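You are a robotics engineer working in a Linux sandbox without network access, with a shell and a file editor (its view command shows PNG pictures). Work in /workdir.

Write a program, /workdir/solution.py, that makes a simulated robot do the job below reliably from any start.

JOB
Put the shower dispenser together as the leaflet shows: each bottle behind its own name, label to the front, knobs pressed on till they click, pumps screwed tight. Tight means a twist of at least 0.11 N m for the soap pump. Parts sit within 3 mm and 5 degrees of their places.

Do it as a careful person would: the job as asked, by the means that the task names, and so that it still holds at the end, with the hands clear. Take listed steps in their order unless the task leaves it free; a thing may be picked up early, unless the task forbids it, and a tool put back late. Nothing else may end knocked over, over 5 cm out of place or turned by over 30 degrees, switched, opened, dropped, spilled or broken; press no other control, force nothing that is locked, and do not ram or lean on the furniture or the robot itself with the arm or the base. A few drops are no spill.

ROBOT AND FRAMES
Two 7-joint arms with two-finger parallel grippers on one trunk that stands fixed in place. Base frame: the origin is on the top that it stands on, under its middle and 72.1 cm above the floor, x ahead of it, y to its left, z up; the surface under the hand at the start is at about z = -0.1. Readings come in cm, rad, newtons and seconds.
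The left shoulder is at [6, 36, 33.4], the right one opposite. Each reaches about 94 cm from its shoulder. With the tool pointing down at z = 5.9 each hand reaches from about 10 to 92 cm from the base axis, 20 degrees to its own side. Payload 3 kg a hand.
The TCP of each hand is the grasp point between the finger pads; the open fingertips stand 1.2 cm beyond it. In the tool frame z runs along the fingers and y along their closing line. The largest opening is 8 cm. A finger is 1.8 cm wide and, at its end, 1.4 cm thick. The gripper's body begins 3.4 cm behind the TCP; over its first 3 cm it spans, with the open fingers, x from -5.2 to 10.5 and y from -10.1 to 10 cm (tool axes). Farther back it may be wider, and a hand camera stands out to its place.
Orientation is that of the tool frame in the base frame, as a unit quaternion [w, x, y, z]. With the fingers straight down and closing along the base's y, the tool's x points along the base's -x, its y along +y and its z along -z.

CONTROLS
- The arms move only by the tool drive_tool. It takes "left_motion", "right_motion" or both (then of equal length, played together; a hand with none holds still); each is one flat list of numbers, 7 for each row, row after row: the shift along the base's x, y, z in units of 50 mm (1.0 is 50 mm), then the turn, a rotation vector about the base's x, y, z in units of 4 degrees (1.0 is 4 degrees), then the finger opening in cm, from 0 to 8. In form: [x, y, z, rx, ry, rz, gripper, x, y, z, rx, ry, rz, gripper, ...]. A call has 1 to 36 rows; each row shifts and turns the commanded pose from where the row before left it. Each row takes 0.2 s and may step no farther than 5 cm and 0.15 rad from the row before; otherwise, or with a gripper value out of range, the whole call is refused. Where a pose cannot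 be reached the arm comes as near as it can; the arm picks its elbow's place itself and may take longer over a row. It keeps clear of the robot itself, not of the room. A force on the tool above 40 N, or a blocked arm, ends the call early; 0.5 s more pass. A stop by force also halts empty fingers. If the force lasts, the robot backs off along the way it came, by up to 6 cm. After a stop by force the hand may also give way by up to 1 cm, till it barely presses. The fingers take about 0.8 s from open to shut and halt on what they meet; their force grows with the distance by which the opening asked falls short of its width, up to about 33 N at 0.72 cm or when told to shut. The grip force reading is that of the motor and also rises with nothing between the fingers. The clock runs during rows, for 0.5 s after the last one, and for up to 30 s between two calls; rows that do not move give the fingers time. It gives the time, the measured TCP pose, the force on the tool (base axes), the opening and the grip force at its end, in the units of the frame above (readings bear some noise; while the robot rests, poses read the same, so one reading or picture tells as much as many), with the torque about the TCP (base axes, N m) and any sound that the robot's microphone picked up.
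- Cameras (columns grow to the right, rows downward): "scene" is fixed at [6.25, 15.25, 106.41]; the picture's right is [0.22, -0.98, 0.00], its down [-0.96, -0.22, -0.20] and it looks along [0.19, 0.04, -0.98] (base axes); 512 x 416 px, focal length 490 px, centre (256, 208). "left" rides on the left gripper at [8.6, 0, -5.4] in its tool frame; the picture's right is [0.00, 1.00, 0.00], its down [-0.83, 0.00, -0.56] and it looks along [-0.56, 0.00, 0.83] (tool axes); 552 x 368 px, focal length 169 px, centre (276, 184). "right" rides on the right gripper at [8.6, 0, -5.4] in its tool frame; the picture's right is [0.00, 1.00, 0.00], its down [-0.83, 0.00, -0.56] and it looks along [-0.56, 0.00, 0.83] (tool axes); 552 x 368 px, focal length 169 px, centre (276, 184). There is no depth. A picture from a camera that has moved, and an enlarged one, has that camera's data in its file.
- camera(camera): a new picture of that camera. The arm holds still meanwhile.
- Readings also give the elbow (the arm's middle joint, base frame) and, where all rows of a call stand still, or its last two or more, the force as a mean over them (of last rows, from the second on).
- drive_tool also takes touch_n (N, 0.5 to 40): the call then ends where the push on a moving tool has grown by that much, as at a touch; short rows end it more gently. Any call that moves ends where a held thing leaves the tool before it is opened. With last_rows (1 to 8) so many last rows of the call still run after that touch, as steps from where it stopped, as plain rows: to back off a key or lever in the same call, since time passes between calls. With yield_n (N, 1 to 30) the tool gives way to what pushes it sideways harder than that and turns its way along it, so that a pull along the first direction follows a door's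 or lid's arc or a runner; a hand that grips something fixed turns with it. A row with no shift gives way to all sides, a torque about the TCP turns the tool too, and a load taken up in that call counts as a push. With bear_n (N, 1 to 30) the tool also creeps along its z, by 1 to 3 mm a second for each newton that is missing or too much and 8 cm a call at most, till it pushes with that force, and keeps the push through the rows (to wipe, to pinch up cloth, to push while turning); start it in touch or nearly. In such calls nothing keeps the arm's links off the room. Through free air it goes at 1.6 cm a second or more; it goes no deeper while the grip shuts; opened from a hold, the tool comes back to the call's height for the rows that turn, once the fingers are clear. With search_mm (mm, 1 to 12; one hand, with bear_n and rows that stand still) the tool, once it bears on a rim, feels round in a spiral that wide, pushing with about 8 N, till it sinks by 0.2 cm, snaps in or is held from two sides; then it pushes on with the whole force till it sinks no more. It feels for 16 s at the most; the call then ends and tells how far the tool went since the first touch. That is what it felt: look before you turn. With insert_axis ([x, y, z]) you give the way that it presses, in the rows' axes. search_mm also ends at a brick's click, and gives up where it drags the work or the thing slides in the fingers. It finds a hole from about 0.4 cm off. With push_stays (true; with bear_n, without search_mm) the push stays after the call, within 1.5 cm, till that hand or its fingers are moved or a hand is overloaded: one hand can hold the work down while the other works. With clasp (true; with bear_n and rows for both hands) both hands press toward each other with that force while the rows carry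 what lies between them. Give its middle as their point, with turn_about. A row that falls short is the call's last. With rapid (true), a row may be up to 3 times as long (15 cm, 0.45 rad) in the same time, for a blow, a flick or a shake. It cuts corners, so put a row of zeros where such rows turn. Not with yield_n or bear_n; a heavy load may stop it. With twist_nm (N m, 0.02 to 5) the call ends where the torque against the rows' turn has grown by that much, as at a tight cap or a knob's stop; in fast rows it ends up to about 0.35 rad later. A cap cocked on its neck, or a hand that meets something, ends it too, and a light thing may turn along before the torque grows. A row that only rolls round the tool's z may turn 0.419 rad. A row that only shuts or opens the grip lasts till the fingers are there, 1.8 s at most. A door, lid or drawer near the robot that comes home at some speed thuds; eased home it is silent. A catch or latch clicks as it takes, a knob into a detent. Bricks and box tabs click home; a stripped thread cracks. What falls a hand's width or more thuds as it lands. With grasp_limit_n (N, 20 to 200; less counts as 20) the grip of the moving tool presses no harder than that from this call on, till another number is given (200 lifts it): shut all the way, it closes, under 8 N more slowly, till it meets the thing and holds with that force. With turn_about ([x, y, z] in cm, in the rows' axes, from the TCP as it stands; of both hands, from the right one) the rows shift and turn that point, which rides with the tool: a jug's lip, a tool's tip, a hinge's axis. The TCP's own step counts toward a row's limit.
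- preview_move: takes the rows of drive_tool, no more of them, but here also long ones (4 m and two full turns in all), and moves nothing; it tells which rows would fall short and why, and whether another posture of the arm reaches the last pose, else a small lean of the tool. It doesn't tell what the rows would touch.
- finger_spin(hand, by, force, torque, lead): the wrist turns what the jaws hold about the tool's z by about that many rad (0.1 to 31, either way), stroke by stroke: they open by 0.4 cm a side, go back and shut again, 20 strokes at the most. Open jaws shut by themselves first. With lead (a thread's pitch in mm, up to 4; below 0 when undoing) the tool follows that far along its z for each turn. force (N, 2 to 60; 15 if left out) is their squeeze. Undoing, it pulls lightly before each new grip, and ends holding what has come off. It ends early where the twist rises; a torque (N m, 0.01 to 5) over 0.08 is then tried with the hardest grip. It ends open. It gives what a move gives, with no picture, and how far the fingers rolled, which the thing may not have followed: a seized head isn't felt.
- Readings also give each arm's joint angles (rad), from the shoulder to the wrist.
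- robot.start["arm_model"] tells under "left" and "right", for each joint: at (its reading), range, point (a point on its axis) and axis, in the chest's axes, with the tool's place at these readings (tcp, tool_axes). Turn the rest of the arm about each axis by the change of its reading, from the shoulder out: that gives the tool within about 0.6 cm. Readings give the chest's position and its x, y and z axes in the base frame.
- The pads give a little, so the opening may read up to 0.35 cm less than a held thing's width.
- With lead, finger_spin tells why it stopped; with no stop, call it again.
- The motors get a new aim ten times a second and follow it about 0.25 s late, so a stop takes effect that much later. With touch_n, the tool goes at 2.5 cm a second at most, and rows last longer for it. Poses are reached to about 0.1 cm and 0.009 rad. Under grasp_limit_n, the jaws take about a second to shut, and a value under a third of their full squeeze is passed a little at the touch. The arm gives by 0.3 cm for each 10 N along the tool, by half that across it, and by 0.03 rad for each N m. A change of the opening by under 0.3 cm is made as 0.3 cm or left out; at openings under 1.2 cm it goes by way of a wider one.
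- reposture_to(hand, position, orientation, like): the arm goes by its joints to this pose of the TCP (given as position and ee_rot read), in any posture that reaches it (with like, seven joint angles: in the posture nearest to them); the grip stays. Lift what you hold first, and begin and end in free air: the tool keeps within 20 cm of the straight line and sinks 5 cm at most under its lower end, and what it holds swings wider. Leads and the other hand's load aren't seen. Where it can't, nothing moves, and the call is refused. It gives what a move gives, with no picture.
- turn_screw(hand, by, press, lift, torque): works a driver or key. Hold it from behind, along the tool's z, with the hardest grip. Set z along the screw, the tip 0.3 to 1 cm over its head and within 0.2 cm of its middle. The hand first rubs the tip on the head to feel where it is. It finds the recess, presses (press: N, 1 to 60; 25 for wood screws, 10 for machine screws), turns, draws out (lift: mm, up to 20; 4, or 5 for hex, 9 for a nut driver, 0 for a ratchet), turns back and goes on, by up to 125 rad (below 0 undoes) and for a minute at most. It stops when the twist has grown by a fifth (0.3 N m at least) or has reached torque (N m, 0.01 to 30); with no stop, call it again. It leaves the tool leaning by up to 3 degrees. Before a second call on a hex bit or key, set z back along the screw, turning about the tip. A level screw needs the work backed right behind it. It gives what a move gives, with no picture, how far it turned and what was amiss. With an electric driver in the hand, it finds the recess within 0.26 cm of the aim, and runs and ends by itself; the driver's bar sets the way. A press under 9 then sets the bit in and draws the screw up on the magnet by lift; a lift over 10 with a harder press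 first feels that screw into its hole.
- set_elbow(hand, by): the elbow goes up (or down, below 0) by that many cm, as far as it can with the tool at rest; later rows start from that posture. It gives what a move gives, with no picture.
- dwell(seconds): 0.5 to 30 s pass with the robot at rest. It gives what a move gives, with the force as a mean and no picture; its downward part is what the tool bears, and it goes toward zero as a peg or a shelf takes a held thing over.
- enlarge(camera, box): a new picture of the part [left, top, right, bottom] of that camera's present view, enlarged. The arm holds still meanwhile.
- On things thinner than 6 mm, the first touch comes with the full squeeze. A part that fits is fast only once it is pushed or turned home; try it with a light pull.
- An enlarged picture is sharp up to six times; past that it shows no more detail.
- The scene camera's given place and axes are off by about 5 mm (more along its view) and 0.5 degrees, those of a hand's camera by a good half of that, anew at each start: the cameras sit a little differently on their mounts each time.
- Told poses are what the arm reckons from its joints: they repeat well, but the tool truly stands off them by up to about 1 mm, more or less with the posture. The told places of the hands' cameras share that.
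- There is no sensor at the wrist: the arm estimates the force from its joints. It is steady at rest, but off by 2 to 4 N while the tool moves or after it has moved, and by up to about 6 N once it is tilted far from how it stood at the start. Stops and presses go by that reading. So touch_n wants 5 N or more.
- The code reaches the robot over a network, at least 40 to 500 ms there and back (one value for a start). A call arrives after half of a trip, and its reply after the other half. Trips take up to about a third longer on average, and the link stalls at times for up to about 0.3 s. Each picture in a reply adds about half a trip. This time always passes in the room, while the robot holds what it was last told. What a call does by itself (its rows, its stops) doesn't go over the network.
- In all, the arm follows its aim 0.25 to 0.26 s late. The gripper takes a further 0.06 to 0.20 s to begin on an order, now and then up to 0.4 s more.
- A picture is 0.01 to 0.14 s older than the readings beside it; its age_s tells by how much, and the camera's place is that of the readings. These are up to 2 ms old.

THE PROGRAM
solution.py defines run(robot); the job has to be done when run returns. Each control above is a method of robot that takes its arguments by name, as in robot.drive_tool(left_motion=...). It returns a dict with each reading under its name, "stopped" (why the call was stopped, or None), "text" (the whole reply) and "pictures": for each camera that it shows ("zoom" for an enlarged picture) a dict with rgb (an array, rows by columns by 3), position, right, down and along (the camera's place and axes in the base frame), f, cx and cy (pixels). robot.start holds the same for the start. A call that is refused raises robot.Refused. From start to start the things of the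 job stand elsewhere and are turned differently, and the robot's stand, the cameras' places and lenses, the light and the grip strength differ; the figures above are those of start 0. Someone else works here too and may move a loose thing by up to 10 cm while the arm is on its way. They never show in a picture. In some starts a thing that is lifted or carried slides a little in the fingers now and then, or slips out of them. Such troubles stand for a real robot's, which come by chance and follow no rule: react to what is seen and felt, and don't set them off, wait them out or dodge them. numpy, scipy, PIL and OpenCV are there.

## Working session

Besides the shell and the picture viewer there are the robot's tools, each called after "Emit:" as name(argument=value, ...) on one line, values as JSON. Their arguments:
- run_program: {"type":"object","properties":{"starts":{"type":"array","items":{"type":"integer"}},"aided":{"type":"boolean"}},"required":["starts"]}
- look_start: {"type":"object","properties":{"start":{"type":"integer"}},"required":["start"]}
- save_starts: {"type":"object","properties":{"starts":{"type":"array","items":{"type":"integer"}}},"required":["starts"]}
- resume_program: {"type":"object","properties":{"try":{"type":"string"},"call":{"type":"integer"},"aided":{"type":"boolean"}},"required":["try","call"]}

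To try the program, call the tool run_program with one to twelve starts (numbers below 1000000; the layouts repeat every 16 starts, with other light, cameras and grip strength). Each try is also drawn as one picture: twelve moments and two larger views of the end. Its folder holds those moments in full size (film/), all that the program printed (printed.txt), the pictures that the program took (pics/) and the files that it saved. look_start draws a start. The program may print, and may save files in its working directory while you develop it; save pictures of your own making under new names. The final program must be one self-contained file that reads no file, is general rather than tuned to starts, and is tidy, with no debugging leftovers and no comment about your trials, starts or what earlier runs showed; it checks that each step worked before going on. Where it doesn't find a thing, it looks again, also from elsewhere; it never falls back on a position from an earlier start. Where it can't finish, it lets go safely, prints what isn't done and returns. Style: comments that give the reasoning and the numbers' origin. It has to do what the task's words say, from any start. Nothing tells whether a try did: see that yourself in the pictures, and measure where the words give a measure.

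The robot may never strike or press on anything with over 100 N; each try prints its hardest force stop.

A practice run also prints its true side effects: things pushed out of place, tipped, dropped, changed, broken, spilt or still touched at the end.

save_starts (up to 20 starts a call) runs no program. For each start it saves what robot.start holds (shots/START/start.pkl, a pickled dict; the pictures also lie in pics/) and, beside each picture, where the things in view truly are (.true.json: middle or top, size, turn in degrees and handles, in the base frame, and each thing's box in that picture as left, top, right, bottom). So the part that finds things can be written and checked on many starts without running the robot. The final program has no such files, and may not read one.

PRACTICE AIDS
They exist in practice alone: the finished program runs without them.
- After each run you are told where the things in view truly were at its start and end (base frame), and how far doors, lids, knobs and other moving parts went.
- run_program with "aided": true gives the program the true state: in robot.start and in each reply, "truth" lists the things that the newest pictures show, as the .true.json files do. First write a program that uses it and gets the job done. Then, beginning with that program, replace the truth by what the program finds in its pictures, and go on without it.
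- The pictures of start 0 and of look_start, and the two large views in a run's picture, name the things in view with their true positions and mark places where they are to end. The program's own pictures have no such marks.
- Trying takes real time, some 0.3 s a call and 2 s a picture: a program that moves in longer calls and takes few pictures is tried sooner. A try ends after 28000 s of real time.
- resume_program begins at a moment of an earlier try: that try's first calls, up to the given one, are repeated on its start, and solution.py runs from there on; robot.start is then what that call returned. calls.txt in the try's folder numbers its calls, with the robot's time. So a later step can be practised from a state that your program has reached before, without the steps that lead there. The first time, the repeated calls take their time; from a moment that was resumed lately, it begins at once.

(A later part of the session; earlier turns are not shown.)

```bash
cd /workdir; cat src/70_eyes.py; sed -n 1,251p src/50_find.py | sed -n '/^class Thing/,$p'
```

```text
# ---------------------------------------------------------------------------
# Looking
# ---------------------------------------------------------------------------

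MOUNT_SPREAD = [0.4] * 3 + [0.006] * 3      # how far a hand camera sits off its given place (cm, rad)
POSTURE_SPREAD = [0.03] * 3 + [0.0007] * 3  # how far the told pose errs from one posture to the next


class Eyes:
    """Takes pictures, calibrates the hand cameras, and finds and measures things."""

    def __init__(self, body):
        self.body, self.room, self.robot = body, body.room, body.robot
        self.mount_error = {camera: np.zeros(6) for camera in (*HANDS, "scene")}

    def view(self, picture, camera):
        body = self.body
        view = View(picture, camera, self.mount_error[camera], body.opening(camera) if camera in HANDS else None)
        view.colours = Colours(view.rgb)
        # A hand camera sees its own hand from so near that balls are no use for that.
        balls = [body.arms[hand].balls(body.joints(hand)) if hand == camera else body.balls(hand) for hand in HANDS]
        view.robot = robot_pixels(view, body.fixed, (np.vstack([centres[0] for centres, _ in balls]),
                                                     np.hstack([radii for _, radii in balls])))
        return view

    def wide(self, camera):
        self.body.settle()
        return self.view(self.robot.camera(camera=camera)["pictures"][camera], camera)

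    def close(self, hand, points, spare=1.0):
        """An enlarged picture from the hand's camera that takes in these points, and spare cm round them."""
        self.body.settle()
        start = self.robot.start["pictures"][hand]
        size = np.array(start["rgb"].shape[1::-1])
        seen = apply(inverse(self.body.tool(hand) @ MOUNT @ nudge(self.mount_error[hand])), points)
        depth = np.maximum(seen[:, 2:], 2)
        low, high = (np.clip(end((seen[:, :2] + side * spare) / depth * start["f"], 0) + size / 2, 0, size)
                     for end, side in ((np.min, -1), (np.max, 1)))
        extent = np.ceil(size * np.clip(np.max((high - low) / size), 1 / 6, 1))     # sharp up to six times
        corner = np.clip(np.round((low + high - extent) / 2), 0, size - extent)
        reply = self.robot.enlarge(camera=hand, box=[int(v) for v in (*corner, *(corner + extent))])
        return self.view(reply["pictures"]["zoom"], hand)

    def share_past_load(self, hand, tool, points):
        """The share of these points that the hand's camera would show from a tool pose, past fingers and load."""
        part, grip = self.body.load[hand]
        view = View(self.robot.start["pictures"][hand], hand, self.mount_error[hand], self.body.opening(hand))
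        return view.shows(apply(view.tool @ inverse(tool), points), [(part.shape, view.tool @ grip)]).mean()

    def stand_over(self, hand, spot, heights, yaws, pitches=(0.0, 0.3), behind=(0.0, 0.35), suits=lambda eye: True):
        """Bring the hand's camera over a spot, or a share of its height behind it, to a place that suits.

        False if it can't."""
        poses = []
        for height, yaw, back in itertools.product(heights, yaws, behind):
            eye = apply(shift(*spot[:2], self.room.level + height) @ spin(z=yaw), (-back * height, 0, 0))
            if suits(eye):
                poses += [frame(eye) @ pointing_down(yaw, pitch) @ frame(-MOUNT[:3, 3]) for pitch in pitches]
        body = self.body
        poses, blocks = np.reshape(poses, (-1, 4, 4)), body.surroundings()
        poses = poses[body.travel_slack(poses, body.travel_balls(hand), blocks) > 0]
        costs, joints = body.follow(hand, poses[:, None], blocks)
        for k in np.argsort(costs)[:3]:
            if np.isfinite(costs[k]):
                try:
                    body.travel(hand, joints[k, 0])
                    return True
                except NoWay:
                    continue
        return False

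    # -- calibration ------------------------------------------------------------

    def find_fingers(self, hand, views):
        """A first calibration: shift the camera until the fingers' edges lie on those that all views share."""
        view = views[0]
        slopes = [np.dstack([cv2.Sobel(v.smooth(0.8), -1, *order) for order in ((1, 0), (0, 1))]) for v in views]
        shared = np.mean([np.tanh(2 * np.linalg.norm(slope, axis=2)) for slope in slopes], 0)
        dark = np.mean([v.colours["dark"] for v in views], 0)
        edges, pads = [], []
        for shape, pose in view.fingers():
            to_camera = inverse(view.told) @ pose
            edges.append(apply(to_camera, shape.points[shape.edges_from(inverse(to_camera)[:3, 3])[::3]]))
            pad = shape.solids[0]
            pads.append(apply(to_camera, pad.mean(0) + 0.7 * (pad - pad.mean(0))))
        trials = np.array(list(itertools.product(np.arange(-1.2, 1.21, 0.1), repeat=3)))
        score = sum(sample(image, view.pixels(np.vstack(points) - trials[:, None])).mean(1)
                    for image, points in ((shared, edges), (0.5 * dark, pads)))
        self.mount_error[hand][:3] = trials[score.argmax()]

    def finger_views(self, hand):
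        pad = apply(shift(y=self.body.opening(hand) / 2), FINGER.solids[0])
        return [self.close(hand, apply(self.body.tool(hand), pad * (1, side, 1)), 1.2) for side in (1, -1)]

    def calibrate(self, finger_views, thing, views):
        """Fit both cameras' mounts, and the table's height, to the fingers and to one thing seen from all round."""
        def camera(view, x, posture=0):
            first = 6 * HANDS.index(view.camera)
            return inverse(view.told @ nudge(x[first:first + 6] + posture))

        def locate(view, first):
            return lambda x: camera(view, x, x[first:first + 6]) @ thing.pose @ nudge(x[12:18])

        sightings = [Sighting(view, shape, lambda x, v=view, p=pose: camera(v, x) @ p, weight=0.3)
                     for view in finger_views for shape, pose in view.fingers()]
        sightings += [Sighting(view, thing.shape, locate(view, 18 + 6 * k), self.room.placed([thing]))
                      for k, view in enumerate(views)]
        # The unknowns: six for each mount, six for the thing, and six for each picture of it.
        spread = 2 * MOUNT_SPREAD + [2, 2, 1, 0.001, 0.001, 0.2] + len(views) * POSTURE_SPREAD
        x = np.zeros(len(spread))
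        x[:12] = np.hstack([self.mount_error[hand] for hand in HANDS])
        x = fit(sightings[:-len(views)], spread[:12] + [0] * (len(x) - 12), (0.25, 0.1), x)
        x = fit(sightings[-len(views):], [0] * 12 + spread[12:18] + [0] * (len(x) - 18), (1.6, 0.8, 0.4), x)
        x = fit(sightings, spread, (0.2, 0, 0), x)
        for k, hand in enumerate(HANDS):
            self.mount_error[hand][:] = x[6 * k:6 * k + 6]
        support = [sighting.support(x) for sighting in sightings[-len(views):]]
        thing.pose = thing.pose @ nudge(x[12:18])
        return min(support)

    # -- finding and measuring ----------------------------------------------------

    def judge(self, thing, pose, views, hidden):
        """Mean likeness over the views that show that place; one glimpse of it counts for little."""
        scores, shares = np.array([likeness(view, thing, pose, mask) for view, mask in zip(views, hidden)]).T
        return float(scores @ shares ** 2 / (np.sum(shares ** 2) + 0.15))

    def hidden(self, view, thing):
        return view.robot | covered(view, self.room.placed([thing, *thing.bearers]))

    def misleading(self, view, thing):
        """The pixels that show walls or floor, or the dark fittings that hold the robot."""
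        inset, high = (0, BOTTLE_HIGH) if thing.shape is BOTTLE else (1.5, 0)      # no wall has a bottle's colour
        half = self.room.width / 2 - inset
        top = Shape([box(2 - TABLE_DEEP, -inset, -half, half, -1, high)], 99)
        dark = [(CLAMP, np.eye(4))] + [(PLATE, pose) for shape, pose in self.body.fixed if shape is FOOT]
        return covered(view, dark * (thing.colour == "dark")) | ~covered(view, [(top, self.room.table)])

    def search(self, thing, views, rests=None):
        """The best (score, pose) for the thing in these pictures, leaving out what known things explain."""
        hidden = [self.hidden(view, thing) | self.misleading(view, thing) for view in views]
        headings = heading(self.room.table) + rad(np.arange(-130, -49, 4)) if thing.shape is LEAFLET else None
        found = []
        for rest in rests or thing.rests[:1]:
            for view, mask in zip(views, hidden):
                for _, pose in distinct(thing, search_view(view, thing, rest, self.room.level, mask, headings), 4):
                    found.append((self.judge(thing, pose, views, hidden), pose))
        poses = [pose for _, pose in distinct(thing, found, 5)]
        if thing.name == "caddy":
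            poses += [pose @ spin(z=np.pi) for pose in poses[:2]]      # only its edges tell front from back
        trials = [(1.0, pose, (1.5, 0.7, 0)) for pose in poses]
        # Most likely it is still where it was. That counts most for the dish, which looks the same a rib further on.
        trials += [(1.12 if thing.shape is DISH else 1.03, thing.pose, (0.6, 0.2, 0))] * (thing.pose is not None)
        best = (0.0, None)
        for favour, pose, reaches in trials:
            pose, support = self.measure(thing, pose, views, reaches=reaches)
            score = favour * self.judge(thing, pose, views, hidden) * (0.6 + 0.5 * support)
            best = max(best, (score, pose), key=lambda entry: entry[0])
        return best

    def search_freely(self, thing, views, guess):
        """(score, pose) of a thing near the guess that may lie any way, also on or against others."""
        room = self.room
        alike = [(other.shape, other.pose) for other in room.things if other is not thing and other.pose is not None
                 and (other.colour in (thing.colour, "print") or (other.shape is BOTTLE and thing.colour == "pale"))]
        hidden = [view.robot | self.misleading(view, thing) | covered(view, alike)
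                  | (covered(view, room.placed([thing])) & (view.colours[thing.colour] < 0.4)) for view in views]

        def best_of(poses):
            rated = []
            for pose in poses:
                pose, support = self.measure_freely(thing, pose, views)
                rated.append((support * np.sqrt(max(self.judge(thing, pose, views, hidden), 0)), pose))
                print('      trial', P(pose), round(support, 2), round(rated[-1][0], 2)) #DEV
            return sorted(rated, key=lambda entry: -entry[0])[:4]

        found = search_space(views, hidden, thing, apply(guess, thing.shape.middle), room.level, room.blocks([thing]))
        flat = [entry for rest in thing.rests for view, mask in zip(views, hidden)
                for entry in search_view(view, thing, rest, room.level, mask) if apart(entry[1], guess) < 15]
        found = best_of([guess] + [pose for _, pose in distinct(thing, found, 8) + distinct(thing, flat, 3)])
        # Colour and outline hardly tell top from bottom. The bar is the same either way up.
        poses = [pose @ way_up for _, pose in found for way_up in (np.eye(4), thing.shape.turned_over)]
        return best_of(pose for pose in poses if thing.shape is not BAR or tilt(pose) <= np.pi / 2)[0]

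    def measure_freely(self, thing, pose, views):
        spread = (1, 1, 1, 0.3, 0.3, 0.3 if thing.period else 0)
        reaches = np.array([1.2, 0.6, 0.3, 0.1, 0]) * min(1, thing.shape.radius / 4)
        return self.measure(thing, pose, views, spread, reaches, pose @ frame(thing.shape.middle), slack=0.03)

    def measure(self, thing, pose, views, spread=(2, 2, 0.02, 0, 0, 0.3), reaches=(0.8, 0.3, 0), axes=None, riders=(),
                slack=0.0):
        """Refine a pose on the pictures' edges: (pose, share of edges found).

        spread is in the frame axes. riders are things that sit on this one and move with it.
        slack is how far each picture's camera may be off to the side."""
        axes = frame(pose[:3, 3]) if axes is None else axes

        def moved(x):
            return axes @ nudge(x[:6]) @ inverse(axes)

        def locate(k, place):
            return lambda x: shift(*x[6 + 2 * k:8 + 2 * k]) @ inverse(views[k].pose) @ moved(x) @ place

        sightings = [Sighting(view, member.shape, locate(k, place), self.room.placed([member]),
                              0.05 if view.camera == "scene" else 1.0)
                     for member, place in [(thing, pose), *((rider, rider.pose) for rider in riders)]
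                     for k, view in enumerate(views)]
        x = fit(sightings, [*spread, *[slack] * 2 * len(views)], reaches)
        support = [sighting.support(x) for sighting in sightings]
        counts = [len(sighting.points) * sighting.weight + 1e-6 for sighting in sightings]
        return moved(x) @ pose, float(np.average(support, weights=counts))


class Thing:
    """Something on the table. pose is None as long as it isn't known where it is."""

    def __init__(self, name, shape, colour, rests, period=2 * np.pi):
        self.name, self.shape, self.colour = name, shape, colour
        self.rests = rests          # the ways it can lie on the table, the usual one first
        self.period = period        # the turn about its z after which its outline is the same
        self.pose = None
        self.askew = False          # whether it lies otherwise than in its usual way
        self.last_pose = None       # where to begin looking for it
        self.bearers = []           # things that it stands in or on, which don't hide it

    @property
    def middle(self):
        return apply(self.pose, self.shape.middle)

    def lose(self):
        if self.pose is not None:
            self.pose, self.last_pose = None, self.pose

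    def aligned(self, pose, like):
        """Of the poses that look the same as this one, that nearest to another."""
        turned = heading(inverse(like) @ pose)
        return pose @ spin(z=(wrap(turned, self.period) if self.period else 0) - turned)

    def has_stayed(self, before, after):
        return apart(before, after) < 1.2 and angle_between(self.aligned(after, before), before) < 0.3

    def corners(self):
        return apply(self.pose, self.shape.corners)


def outline(shape, to_pixels, size):
    """The shape's filled outline, as far as it has the part's colour."""
    mask = np.zeros(size, np.uint8)
    for index, solid in enumerate(shape.solids[:4] if shape is PUMP else shape.solids):
        corners = np.clip(to_pixels(solid) * 8, -1e5, 1e5).round().astype(np.int32)
        is_hole = shape is BAR and index > 0
        cv2.fillConvexPoly(mask, cv2.convexHull(corners), int(not is_hole), shift=3)
    return mask


def rim_around(mask, width):
    width = max(2, int(round(width)))
    grown = cv2.dilate(mask, cv2.getStructuringElement(cv2.MORPH_ELLIPSE, (2 * width + 1,) * 2))
    return grown - mask


def covered(view, placed):
    """The pixels that these (shape, pose) pairs take up, with a little to spare."""
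    mask = np.zeros(view.rgb.shape[:2], np.uint8)
    for shape, pose in placed:
        to_camera = inverse(view.pose) @ pose
        for solid in shape.solids:
            points = apply(to_camera, solid)
            front, behind = points[points[:, 2] >= 1], points[points[:, 2] < 1]
            if len(front):
                cuts = behind[:, None] + (front - behind[:, None]) \
                    * ((1 - behind[:, None, 2:]) / (front[:, 2:] - behind[:, None, 2:]))
                pixels = view.pixels(np.vstack([front, cuts.reshape(-1, 3)]))
                cv2.fillConvexPoly(mask, cv2.convexHull(np.clip(pixels, -3e4, 3e4).round().astype(np.int32)), 1)
    return cv2.dilate(mask, np.ones((5, 5), np.uint8)) > 0


def robot_pixels(view, fixed, balls):
    """The pixels that show the robot itself."""
    own = [(PALM, view.tool), *view.fingers()] if view.opening is not None else []
    mask = covered(view, fixed + own).astype(np.uint8)
    for centre, radius in zip(apply(inverse(view.pose), balls[0]), balls[1]):
        if centre[2] > radius + 2:
            # Off the picture's middle a ball's image is drawn out.
            size = (radius + 0.7) * view.f * np.linalg.norm(centre) / centre[2] ** 2
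            cv2.circle(mask, tuple(int(v) for v in view.pixels(centre)), int(size), 1, -1)
    return mask > 0


def likeness(view, thing, pose, hidden):
    """The thing's colour inside its outline less that around it, and the share of it that is in sight."""
    middle = apply(inverse(view.pose) @ pose, thing.shape.middle)
    corners = view.project(apply(pose, thing.shape.corners))
    if middle[2] < 2:
        return 0.0, 0.0
    width = 0.5 * view.f / middle[2]
    low = np.maximum(corners.min(0) - width - 3, -view.size)
    high = np.minimum(corners.max(0) + width + 3, 2 * view.size)
    if np.any(high - low < 3):
        return 0.0, 0.0
    step = max(1.0, width / 4)
    grid = np.dstack(np.meshgrid(np.arange(low[0], high[0], step), np.arange(low[1], high[1], step)))
    inside = outline(thing.shape, lambda solid: (view.project(apply(pose, solid)) - low) / step, grid.shape[:2])
    seen = view.contains(grid, 0) & (sample(hidden.astype(np.uint8), grid) == 0)
    colour = sample(view.colours[thing.colour], grid)
    within, around = colour[(inside > 0) & seen], colour[(rim_around(inside, width / step) > 0) & seen]
    if len(within) < 6:
        return 0.0, 0.0
    return float(within.mean() - around.sum() / (len(around) + 1)), len(within) / inside.sum()


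def search_view(view, thing, rest, level, hidden, headings=None):
    """(score, pose) wherever the thing's outline, lying this way on the table, matches its colour."""
    shape = thing.shape
    body = apply(rest, np.vstack(shape.solids[:4]) if shape is PUMP else shape.corners)
    z = level + (0 if shape in (CADDY, LEAFLET) else (body[:, 2].min() + body[:, 2].max()) / 2)
    size = np.linalg.norm(body[:, :2], axis=1).max()
    cell = float(np.clip(size / 22, 0.2, 1.0))
    if headings is None:
        period = thing.period if tilt(rest) < 0.1 else 2 * np.pi
        headings = np.linspace(0, period, int(np.ceil(period * (4 + size / 3))) or 1, endpoint=False)
    colour = np.where(hidden, np.float32(0.4), view.colours[thing.colour])
    marked = cv2.morphologyEx((colour > 0.6).astype(np.uint8), cv2.MORPH_OPEN, np.ones((3, 3), np.uint8))
    spots = view.on_level(np.argwhere(marked)[::2, ::-1], z)
    eye = view.pose[:3, 3]
    spots = spots[np.linalg.norm(spots - eye, axis=1) < 2.6 * (eye[2] - z)]
    # The outline changes with the direction of sight, so it is drawn anew for each tile of the table.
    tile = max(8, size)
    tiles, counts = np.unique(np.round(spots[:, :2] / tile), axis=0, return_counts=True)
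    found = []
    for x, y in tiles[counts >= 3] * tile:
        def flatten(points):
            return ((eye + (points - eye) * (z - eye[2]) / np.minimum(points[:, 2:] - eye[2], -3))[:, :2]
                    - (x, y)) / cell

        poses = [shift(x, y, level) @ spin(z=angle) @ rest for angle in headings]
        half = int(min(max(np.abs(flatten(apply(pose @ inverse(rest), body))).max() for pose in poses) + 5, 70))
        reach = int((tile / 2 + 2) / cell) + 2      # the tiles overlap, lest a match fall between them
        steps = np.arange(-half - reach, half + reach + 1) * cell
        pixels = view.project(np.stack(np.broadcast_arrays(x + steps, y + steps[:, None], z), 2))
        patch = np.where(view.contains(pixels, 0), sample(colour, pixels), np.float32(0.4))
        scores = []
        for pose in poses:
            inside = outline(shape, lambda solid: flatten(apply(pose, solid)) + half, (2 * half + 1,) * 2)
            around = rim_around(inside, 0.7 / cell)
            pattern = np.float32(inside / max(inside.sum(), 1) - around / max(around.sum(), 1))
            scores.append(cv2.matchTemplate(patch, pattern, cv2.TM_CCORR))
        best, which = np.max(scores, 0), np.argmax(scores, 0)
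        for row, column in np.argwhere((best == ndimage.maximum_filter(best, 11)) & (best > 0.3)):
            if 0 < row < 2 * reach and 0 < column < 2 * reach:
                found.append((best[row, column],
                              shift((column - reach) * cell, (row - reach) * cell) @ poses[which[row, column]]))
    return found


def search_space(views, hidden, thing, spot, level, blocks):
    """(score, pose) of poses near a spot, at any height and lean, in which all views show the thing's colour."""
    random, cell, shape = np.random.default_rng(0), 0.3, thing.shape
    side = np.arange(-shape.radius - 7, shape.radius + 7, cell)
    grid = np.stack(np.meshgrid(spot[0] + side, spot[1] + side, level + np.arange(0, 17, cell), indexing="ij"), -1)
    field = np.ones(grid.shape[:3], np.float32)
    for view, mask in zip(views, hidden):
        pixels = view.project(grid)
        colour = sample(np.where(mask, np.float32(0.4), view.colours[thing.colour]), pixels)
        field *= np.where(view.contains(pixels, 0), np.maximum(colour, 0.01), 0.4) ** (1 / len(views))
    likely = field > 0.2
    field[likely] *= blocks.gap(grid[likely][:, None], 0.0, 1.0) > -0.2
    solids = [solid for solid in shape.solids[:4] if np.ptp(solid[:, 2]) > 0.1]
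    inner = np.vstack([random.dirichlet(np.full(len(solid), 1 / len(solid)), 64 // len(solids)) @ solid
                       for solid in solids])
    centre = inner.mean(0)
    inner -= centre
    # Random poses that each cover a likely cell climb the field, the poorer ones dropping out as it sharpens.
    odds = field.ravel().astype(float) ** 10 + 1e-30
    turns = Rotation.random(20000, random_state=random).as_matrix()
    places = grid.reshape(-1, 3)[random.choice(len(odds), len(turns), p=odds / odds.sum())]
    places -= np.einsum("nij,nj->ni", turns, inner[random.integers(len(inner), size=len(turns))])
    rounds = (1, 1, 400), (30, 0.8, 250), (30, 0.6, 150), (40, 0.4, 100), (60, 0.3, 80), (60, 0.15, 80)
    for tries, step, keep in rounds:
        wild = random.normal(0, step, (len(places), tries, 6)) * np.linspace(0, 1, tries)[:, None]
        twists = Rotation.from_rotvec(wild[..., 3:].reshape(-1, 3) / inner.std() / 2).as_matrix()
        places, turns = places[:, None] + wild[..., :3], twists.reshape(-1, tries, 3, 3) @ turns[:, None]
        cells = (inner @ turns.swapaxes(2, 3) + places[:, :, None] - grid[0, 0, 0]) / cell
        scores = ndimage.map_coordinates(ndimage.gaussian_filter(field, 0.5 * step / cell), cells.T, order=1).mean(0).T
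        kept = np.argsort(-scores.max(1))[:keep]
        places, turns, scores = (table[kept, scores[kept].argmax(1)] for table in (places, turns, scores))
    return [(score, frame(place - axes @ centre, axes)) for score, place, axes in zip(scores, places, turns)]


def distinct(thing, found, count):
    """The best few of these (score, pose) pairs, without near repeats."""
    kept = []
    for score, pose in sorted(found, key=lambda entry: -entry[0]):
        if len(kept) < count and all(apart(pose, other) > 0.8 or angle_between(thing.aligned(pose, other), other) > 0.3
                                     for _, other in kept):
            kept.append((score, pose))
    return kept


def find_table(views):
    """The table's pose (origin in the middle of its far edge, x into the wall there) and its width."""
    span = np.arange(-150, 150.0)
    evidence = np.zeros((2, len(span), len(span)), np.float32)
    for view in views:
        pixels = view.project(np.stack(np.broadcast_arrays(span[:, None], span, 0), 2))
        seen = view.contains(pixels) & (sample(view.robot.astype(np.uint8), pixels) == 0)
        evidence = np.maximum(evidence, [seen * sample(view.colours["wood"], pixels), seen])
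    wood = ndimage.binary_opening(evidence[0] > 0.6, iterations=2).astype(np.float32)
    vote = np.float32(wood - 0.7 * evidence[1] * (1 - wood))
    trials = []
    for degrees in np.arange(-80, 80.1, 0.5):
        matrix = cv2.getRotationMatrix2D((150, 150), -degrees, 1)
        totals = [cv2.integral(cv2.warpAffine(layer, matrix, wood.shape)) for layer in (wood, vote)]
        # Sums over everything short of a far edge (rows) and between two side edges (columns).
        woods, votes = (total[:, TABLE_WIDE:] - total[:, :-TABLE_WIDE] for total in totals)
        # The floor is wooden too, so wood may go on at the near edge, but not into the walls.
        score = votes[TABLE_DEEP:] - votes[:-TABLE_DEEP] + 1.5 * (woods[TABLE_DEEP:] - wood.sum())
        trials.append((score.max(), degrees, *np.unravel_index(score.argmax(), score.shape)))
    _, degrees, near, right = max(trials)
    turned = cv2.warpAffine(vote, cv2.getRotationMatrix2D((150, 150), -degrees, 1), wood.shape)
    strips = turned[near:near + TABLE_DEEP, right:right + TABLE_WIDE].sum(0)
    # Each side edge is drawn in over the last strips that aren't clearly wood.
    right, left = right + np.sum(strips[:4] <= 0), right + TABLE_WIDE - np.sum(strips[-4:] <= 0)
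    middle = np.array([near + TABLE_DEEP, (left + right) / 2]) + span[0] - 0.5
    return spin(z=rad(degrees)) @ shift(*middle), left - right
```

```bash
cd /workdir; cat src/60_body.py
```

```text
# ---------------------------------------------------------------------------
# Moving
# ---------------------------------------------------------------------------

class Trouble(Exception):
    """A step did not work out. The job then looks again and repeats it."""


class NoWay(Trouble):
    """A move cannot be made; nothing has been touched."""


class Bump(Trouble):
    """A move through what should be free air has been stopped."""


def other_than(hand):
    return HANDS[hand == "left"]


def between(one, other, share):
    twist = turn_vector(other[:3, :3] @ one[:3, :3].T)
    return frame(one[:3, 3] + share * (other[:3, 3] - one[:3, 3]), turn(share * twist) @ one[:3, :3])


def load_balls(shape, grip):
    """Balls over a held part's surface, in the tool frame."""
    points = np.unique(np.round(shape.points / 1.5), axis=0, return_index=True)[1]
    return np.c_[apply(grip, shape.points[points]), np.full(len(points), 0.3)]


class Body:
    """The robot, with its latest readings. It knows the room and keeps the arms clear of it."""

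    WALL_GAP = 2.5          # the walls are known to about 1.5 cm
    TRAVEL_GAP = 2.5        # between a travelling hand, or its load, and other things
    ARM_GAP = 9.0           # between the two arms: reposture_to wants about 8 cm ...
    NEAR_GAP = 4.5          # ... and drive_tool about 4
    BUMP = 12.0             # N: twice what the force estimate may be off by in a tilting move

    def __init__(self, robot, room):
        self.robot, self.room = robot, room
        self.readings = dict(robot.start)
        self.arms = {hand: Arm(robot.start, hand) for hand in HANDS}
        self.asked = {hand: 8.0 for hand in HANDS}      # the opening that each hand was last told
        self.load = {hand: None for hand in HANDS}      # (thing, its pose in the tool frame)
        self.trail = {hand: [] for hand in HANDS}       # tool poses that lead back to travelling height
        self.fixed = [(STAND, np.eye(4)), (BOOM, BOOM_POSE)] \
            + [(FOOT, shift(*arm.shoulder[:2])) for arm in self.arms.values()]
        self.fixed_blocks = Blocks(self.fixed)
        self.feet = {hand: Blocks([foot]) for hand, foot in zip(HANDS, self.fixed[2:])}
        self.random = np.random.default_rng(0)
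        self.still = True
        self.catches = 0        # how many knobs have been heard to snap on, and not to pop off again

    def call(self, control, **arguments):
        try:
            reply = getattr(self.robot, control)(**arguments)
        except self.robot.Refused as refusal:
            raise NoWay(f"{control} was refused: {refusal}") from None
        self.readings.update(reply)
        self.still = control == "dwell"
        heard = "".join(line for line in reply["text"].splitlines() if line.startswith("heard"))
        self.catches += heard.count("snap") - heard.count("pop")
        for hand, load in self.load.items():
            if load:
                part, grip = load
                part.pose = self.tool(hand) @ grip
                empty = self.opening(hand) < 0.5 * part.width_at(inverse(grip))
                if empty or "left the tool" in (reply["stopped"] or ""):
                    self.load[hand] = None
                    part.lose()
                    raise Trouble(f"the {part.name} slipped out of the fingers")
        return reply

    def settle(self):
        """The arm creeps on by about half a millimetre after a move."""
        if not self.still:
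            self.call("dwell", seconds=0.5)

    def joints(self, hand):
        return np.array(self.readings[f"{hand}_joint angles"], float)

    def opening(self, hand):
        return self.readings[f"{hand}_gripper_width"]

    def force(self, hand):
        return np.array(self.readings[f"{hand}_ft_force"], float)

    def tool(self, hand):
        axes = Rotation.from_quat(np.roll(self.readings[f"{hand}_ee_rot"], -1)).as_matrix()
        return frame(self.readings[f"{hand}_position"], axes)

    def balls(self, hand, joints=None):
        """Arm and hand together, for each posture."""
        joints = self.joints(hand) if joints is None else joints
        arm = self.arms[hand]
        parts = arm.balls(joints), carried(arm.tool_pose(joints), HAND_HULL)
        return np.hstack([part[0] for part in parts]), np.hstack([part[1] for part in parts])

    # -- clearance ----------------------------------------------------------

    def tool_gaps(self, poses, balls, blocks, floor=0.0):
        """Gaps from balls that ride on the tool to the table, to the things on it and to the robot's fixed parts."""
        centres, radii = carried(poses, balls)
        above = (centres[..., 2] - radii).min(1) - self.room.level - floor
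        return np.array([above, blocks.gap(centres, radii), self.fixed_blocks.gap(centres, radii)])

    def tool_gap(self, poses, balls, blocks, floor=0.0):
        return self.tool_gaps(poses, balls, blocks, floor).min(0)

    def travel_slack(self, poses, balls, blocks):
        return self.tool_gap(poses, balls, blocks, self.room.cruise) - self.TRAVEL_GAP

    def arm_slack(self, hand, joints, blocks, travelling):
        return self.arm_slacks(hand, joints, blocks, travelling).min(0)

    def arm_slacks(self, hand, joints, blocks, travelling):
        """How much more room than needed the arm has from walls, things and the robot's own parts."""
        arm = self.arms[hand]
        centres, radii = self.balls(hand, joints)
        links = np.r_[arm.ball_links, np.full(len(HAND_HULL), 7)]

        def of(first, last):
            chosen = (links >= first) & (links <= last)
            return centres[:, chosen], radii[chosen]

        outer = of(2, 6)
        body = carried(arm.tool_pose(joints), HAND_BALLS)
        foot = self.feet[other_than(hand)]
        shoulder = self.arms[other_than(hand)].shoulder[None, None], np.array([10.0])
        return np.array([self.room.wall_gap(*of(2, 7)) - self.WALL_GAP,
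                         (outer[0][..., 2] - outer[1]).min(1) - travelling * self.room.cruise - 2,
                         blocks.gap(*of(2, 5)) - 1.5, blocks.gap(*of(6, 6)) - 0.3,
                         self.fixed_blocks.gap(*outer) - 1.5, self.fixed_blocks.gap(*body) - 2.3,
                         foot.gap(*outer, 13.0) - (self.ARM_GAP if travelling else self.NEAR_GAP),
                         ball_gap(of(2, 7), shoulder) - travelling * self.ARM_GAP,
                         foot.gap(*body, 8.0) - (self.NEAR_GAP if travelling else 3.0),
                         ball_gap(of(0, 1), of(5, 6)) - 1, ball_gap(of(0, 3), body) - 1.5])

    def travel_balls(self, hand):
        balls = [HAND_BALLS, finger_balls(self.opening(hand))]
        if self.load[hand]:
            balls.append(load_balls(self.load[hand][0].shape, self.load[hand][1]))
        return np.vstack(balls)

    def surroundings(self, *but):
        return self.room.blocks([*but, *(load[0] for load in self.load.values() if load)])

    # -- choosing postures ----------------------------------------------------

    def strain(self, hand, joints, slack):
        return self.arms[hand].awkwardness(joints) + 0.25 * np.maximum(3 - slack, 0) ** 2

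    def follow(self, hand, lines, blocks, travelling=True):
        """The best postures along each line of tool poses: (costs, joints). No way costs infinity."""
        arm, lines = self.arms[hand], np.array(lines)
        costs, chosen = np.full(len(lines), np.inf), np.zeros(lines.shape[:2] + (7,))
        if not len(lines):
            return costs, chosen
        if len(lines) > 100:    # in lots, to spare memory
            lots = [self.follow(hand, lines[k:k + 100], blocks, travelling) for k in range(0, len(lines), 100)]
            return tuple(np.concatenate(column) for column in zip(*lots))
        seeds = [np.vstack([self.joints(hand), arm.seeds(line[0], 0 if travelling else 10, self.random)])
                 for line in lines]
        owner = np.repeat(np.arange(len(lines)), len(seeds[0]))
        path, cost = np.vstack(seeds)[:, None], np.zeros(len(owner))
        for k in range(lines.shape[1]):
            joints, good = arm.solve(lines[owner, k], path[:, -1])
            if k:
                good &= np.abs(joints - path[:, -1])[:, :6].max(1) < 0.7
            if not good.any():
                return costs, chosen
            slack = np.full(len(good), -1.0)
            slack[good] = self.arm_slack(hand, joints[good], blocks, travelling)
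            cost = np.maximum(cost, self.strain(hand, joints, slack))
            good = slack > 0
            path, cost, owner = np.hstack([path, joints[:, None]])[good], cost[good], owner[good]
            if not good.any():
                return costs, chosen
        cost += 0.1 * np.abs(path[:, -1] - self.joints(hand)).max(1)
        for k in np.argsort(-cost):
            costs[owner[k]], chosen[owner[k]] = cost[k], path[k, 1:]
        return costs, chosen

    def dips(self, hand, goals, heights, openings, blocks):
        """Like follow, for going straight up from each tool pose among the things."""
        costs, chosen = np.full(len(goals), np.inf), np.zeros((len(goals), 2, 7))
        poses = np.repeat(goals[:, None], 2 + int(max(heights) / 2), 1)
        poses[..., 2, 3] += np.linspace(0, heights, poses.shape[1]).T

        def gaps(lines, balls):
            return self.tool_gap(lines.reshape(-1, 4, 4), balls, blocks).reshape(len(lines), -1).min(1)

        body, fingers = gaps(poses, HAND_BALLS), np.zeros(len(goals))
        for opening in set(openings):
            fingers[openings == opening] = gaps(poses[openings == opening], finger_balls(opening))
        free = (body > 0.5) & (fingers > 0)
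        costs[free], chosen[free] = self.follow(hand, poses[free][:, [0, -1]], blocks, False)
        return costs + np.maximum(1.8 - body, 0), chosen

    def way_out(self, hand, joints, pairs):
        """Postures, joined by straight tool moves, from one among the things to one fit for travel; or None.

        pairs: balls that ride on the tool, each lot with the blocks that it has to keep off."""
        arm, ways, count = self.arms[hand], [(0.0, [joints])], 150
        both, blocks = np.vstack([balls for balls, _ in pairs]), pairs[0][1]

        def gaps(poses):
            return np.min([self.tool_gap(poses, *pair) for pair in pairs], 0)

        least_gap = min(0.8, gaps(arm.tool_pose(joints))[0] - 0.1)
        least_slack = min(0.0, self.arm_slack(hand, joints, blocks, False)[0] - 0.1)
        # Straight up if that is roomy; else random legs, each round going on from the best ends so far.
        for tries in (4, count, count, count):
            parents = self.random.integers(len(ways), size=tries)
            now, cost = np.array([ways[k][1][-1] for k in parents]), np.array([ways[k][0] for k in parents])
            starts = arm.tool_pose(now)
            wild = self.random.uniform(0, 1, (tries, 1)) * (np.arange(tries)[:, None] > 3)
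            moves, twists = wild * self.random.normal(0, 8, (tries, 3)), wild * self.random.normal(0, 0.3, (tries, 3))
            centres, radii = carried(starts, both)
            short = self.room.level + self.room.cruise + self.TRAVEL_GAP - (centres[..., 2] - radii).min(1)
            stretch = 1 + wild[:, 0] * np.where(np.arange(tries) % 3 == 2, -1, 0.25)
            moves[:, 2] = (np.maximum(short, 0) + 2.5) * stretch
            moves[:4, 2] += (0, 2, 4, 6)
            cost += 0.03 * np.linalg.norm(moves, axis=1) + 0.5 * np.linalg.norm(twists, axis=1)
            alive = np.arange(tries)
            for share in np.linspace(0.1, 1, 10):
                poses = starts[alive]
                poses[:, :3, :3] = Rotation.from_rotvec(share * twists[alive]).as_matrix() @ poses[:, :3, :3]
                poses[:, :3, 3] += share * moves[alive]
                moved, good = arm.solve(poses, now[alive], rounds=12)
                slack, gap = self.arm_slack(hand, moved, blocks, False), gaps(poses)
                good &= (np.abs(moved - now[alive]).max(1) < 0.3) & (slack > least_slack) & (gap > least_gap)
                now[alive] = moved
                cost[alive] += 0.1 * (self.strain(hand, moved, slack) + 2 * np.maximum(2 - gap, 0))
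                alive = alive[good]
                if not len(alive):
                    break
            else:
                slack = np.minimum(self.arm_slack(hand, now[alive], blocks, True),
                                   self.travel_slack(arm.tool_pose(now[alive]), both, blocks))
                if slack.max() > 0:
                    k = min(alive[slack > 0], key=lambda k: cost[k] + 0.5 * arm.awkwardness(now[k]))
                    return ways[parents[k]][1] + [now[k]]
                best = alive[np.argsort(cost[alive] - 0.3 * slack)[:8]]
                ways = ways[:1] + [(cost[k], ways[parents[k]][1] + [now[k]]) for k in best]
        return None

    def free_steps(self, hand, poses, blocks, balls):
        """How many of these tool poses, which lead on from the present one, the arm can pass through."""
        arm, joints = self.arms[hand], [self.joints(hand)]
        for pose in poses:
            reached, good = arm.solve(pose, joints[-1:])
            if not good[0]:
                break
            joints.append(reached[0])
        joints = np.array(joints)
        slacks = np.array([self.arm_slack(hand, joints, blocks, False),
                           self.tool_gap(arm.tool_pose(joints), balls, blocks) - 0.8,
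                           ball_gap(self.balls(hand, joints), self.balls(other_than(hand))) - self.NEAR_GAP])
        return int(np.cumprod(np.all(slacks >= np.minimum(slacks[:, :1] - 0.1, 0), 0)).sum()) - 1

    def is_free(self, hand, goal):
        """Whether the tool, with its load, can go straight from here to a pose close by."""
        poses = [between(self.tool(hand), goal, k / 6) for k in range(1, 7)]
        return self.free_steps(hand, poses, self.surroundings(), self.travel_balls(hand)) == len(poses)

    def can_glide(self, hand, poses):
        """Ask the robot itself whether it can go through these poses, since its own limits are what counts."""
        rows = []
        for here, there in zip([self.tool(hand), *poses], poses):
            leg = np.r_[(there[:3, 3] - here[:3, 3]) / 5, np.degrees(turn_vector(there[:3, :3] @ here[:3, :3].T)) / 4]
            rows += [*(leg / 4).tolist(), self.asked[hand]] * 4
        text = self.robot.preview_move(**{f"{hand}_motion": rows})["text"]
        if "fall short" in text: print('   preview', text[:260]) #DEV
        return "fall short" not in text

    # -- moves ----------------------------------------------------------------

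    def swing(self, hand, route, splits=3):
        """Go along a route. False if the arm took another posture on the way, for which the rest wasn't planned."""
        for joints in route:
            halves = [(self.joints(hand) + joints) / 2, joints]
            poses = self.arms[hand].tool_pose(np.linspace(self.joints(hand), joints, 20))
            # reposture_to is free to choose its way and knows no walls; short legs leave it little choice.
            tilting = np.linalg.norm(np.diff(poses[:, 2, :3], axis=0), axis=1).sum()
            if tilting > (0.6 if self.load[hand] else 1.2):
                as_planned = self.swing(hand, halves, splits)
            else:
                try:
                    self.call("reposture_to", hand=hand, position=poses[-1, :3, 3].tolist(), like=joints.tolist(),
                              orientation=np.roll(Rotation.from_matrix(poses[-1, :3, :3]).as_quat(), 1).tolist())
                    as_planned = True
                    if np.abs(self.joints(hand) - joints).max() > 0.3: print('   POSTURE', joints, self.joints(hand)) #DEV
                except NoWay:
                    # A leg that the robot refuses may yet go in shorter ones.
                    if not splits:
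                        raise
                    as_planned = self.swing(hand, halves, splits - 1)
            if self.readings["stopped"]:
                raise Bump(self.readings["stopped"])
            if not as_planned or (np.abs(self.joints(hand) - joints).max() > 0.3 and joints is not route[-1]):
                return False
        return True

    def make_way(self, hand, passing, working, thorough):
        """Take the other arm away if it is near postures that this one will travel through or work in."""
        idle = other_than(hand)
        centres, radii = self.balls(hand, np.array([*passing, *working]))
        margins = np.array([self.ARM_GAP] * len(passing) + [self.NEAR_GAP] * len(working))
        swept = centres.reshape(1, -1, 3), (margins[:, None] + radii).ravel()
        now = ball_gap(self.balls(idle), swept)[0]
        if now > 2:
            return
        foot = shift(*self.arms[idle].shoulder[:2])
        spots = [[foot @ spin(z=bearing) @ shift(out, 0, high) @ pointing_down(0)]
                 for bearing in rad(np.arange(-100, 101, 20)) for out in (32, 42, 52) for high in (34, 48)]
        costs, joints = self.follow(idle, spots, self.surroundings())
        gaps, beside = np.array([[ball_gap(self.balls(idle, posture), other)[0] for other in (swept, self.balls(hand))]
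                                 for posture in joints[:, 0]]).T
        costs = np.where((gaps > now + 0.5) & (beside > self.ARM_GAP),
                         costs - 0.3 * np.minimum(gaps, 16) - 2 * np.minimum(gaps, 2), np.inf)
        for rank, k in enumerate(np.argsort(costs)[:6]):
            route = np.isfinite(costs[k]) and Router(self, idle, joints[k, 0]).route(thorough and rank > 3)
            with contextlib.suppress(NoWay):
                if route and self.swing(idle, route):
                    return

    def travel(self, hand, goal, then=(), thorough=False):
        """Go through free air to a posture. then: postures that will follow, which need room too."""
        for either in HANDS:
            self.rise(either)
        for _ in range(3):
            route = Router(self, hand, goal, alone=True).route(thorough)
            if route:
                legs = zip([self.joints(hand)] + route, route)
                self.make_way(hand, [joints for leg in legs for joints in np.linspace(*leg, 10)], then, thorough)
                route = Router(self, hand, goal).route(thorough, route[:-1])
            if not route:
                break
            if self.swing(hand, route):
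                return
        raise NoWay(f"no clear way for the {hand} arm")

    def descend(self, hand, poses):
        """Go in among the things, slowly enough to stop at a touch, and remember the way back."""
        for pose in poses:
            self.trail[hand].append(self.tool(hand))
            self.glide(hand, pose, touch_n=self.BUMP)
        self.trail[hand].append(self.tool(hand))

    def rise(self, hand):
        """Go back the way the hand came, and on until hand and load are fit for travel."""
        trail, self.trail[hand] = self.trail[hand], []
        if trail and trail[-1][2, 3] > self.tool(hand)[2, 3] + 0.2:
            # No part weighs near 12 N, so a load that pulls back that hard is caught on something.
            if self.step(hand, UP * (trail[-1][2, 3] - self.tool(hand)[2, 3]), touch_n=self.BUMP)["stopped"] \
                    and self.load[hand]:
                raise Trouble(f"the {self.release(hand).name} is stuck")
        for pose in trail[::-1]:
            if apart(pose, self.tool(hand)) > 0.5 or angle_between(pose, self.tool(hand)) > 0.05:
                if not self.gets_to(hand, pose):
                    break
        for _ in range(4):
            balls, blocks = self.travel_balls(hand), self.surroundings()
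            if self.travel_slack(self.tool(hand)[None], balls, blocks)[0] >= -0.5:
                return
            way = self.way_out(hand, self.joints(hand), [(balls, blocks)])
            poses = self.arms[hand].tool_pose(way[1:]) if way else [shift(z=3.0) @ self.tool(hand)]
            all(self.gets_to(hand, pose, touch_n=self.BUMP) for pose in poses)

    def gets_to(self, hand, goal, **options):
        """A straight move that may fail."""
        stopped = self.step_to(hand, goal, **options)["stopped"]
        return not stopped and apart(self.tool(hand), goal) < 1.0 and angle_between(self.tool(hand), goal) < 0.1

    def step(self, hand, move=(0, 0, 0), twist=(0, 0, 0), speed=12.0, rate=0.6, wait=0, **options):
        """Shift (cm) and turn (rad) the tool evenly, at speed cm/s or rate rad/s; then wait some rows."""
        count = int(np.ceil(max(np.linalg.norm(move) / speed, np.linalg.norm(twist) / rate, 0.1) / 0.2))
        count = min(count, 36 - wait)
        row = [*np.divide(move, 5 * count), *np.degrees(twist) / (4 * count), self.asked[hand]]
        rows = row * count + [0, 0, 0, 0, 0, 0, self.asked[hand]] * wait
        return self.call("drive_tool", **{f"{hand}_motion": [float(v) for v in rows]}, **options)

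    def step_to(self, hand, goal, **options):
        here = self.tool(hand)
        return self.step(hand, goal[:3, 3] - here[:3, 3], turn_vector(goal[:3, :3] @ here[:3, :3].T), **options)

    def glide(self, hand, goal, **options):
        """A straight move that should meet nothing."""
        reply = self.step_to(hand, goal, **options)
        if reply["stopped"]:
            raise Bump(reply["stopped"])
        if apart(self.tool(hand), goal) > 1.0:
            raise Trouble(f"the {hand} hand fell short of its goal")

    def glide_exactly(self, hand, goal, within=0.04):
        """One move ends up to a millimetre off; small further ones take up the rest."""
        for _ in range(3):
            self.glide(hand, goal, speed=4.0, wait=2)
            if apart(self.tool(hand), goal) < within and angle_between(self.tool(hand), goal) < within / 8:
                break

    def set_opening(self, hand, width, **options):
        self.asked[hand] = float(np.clip(width, 0, 8))
        return self.step(hand, **options)

    def release(self, hand, spare=1.0):
        """Let go of the load, and return it."""
        (part, grip), self.load[hand] = self.load[hand], None
        self.set_opening(hand, max(part.span_at(inverse(grip)), self.opening(hand)) + spare, wait=3)
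        return part
```

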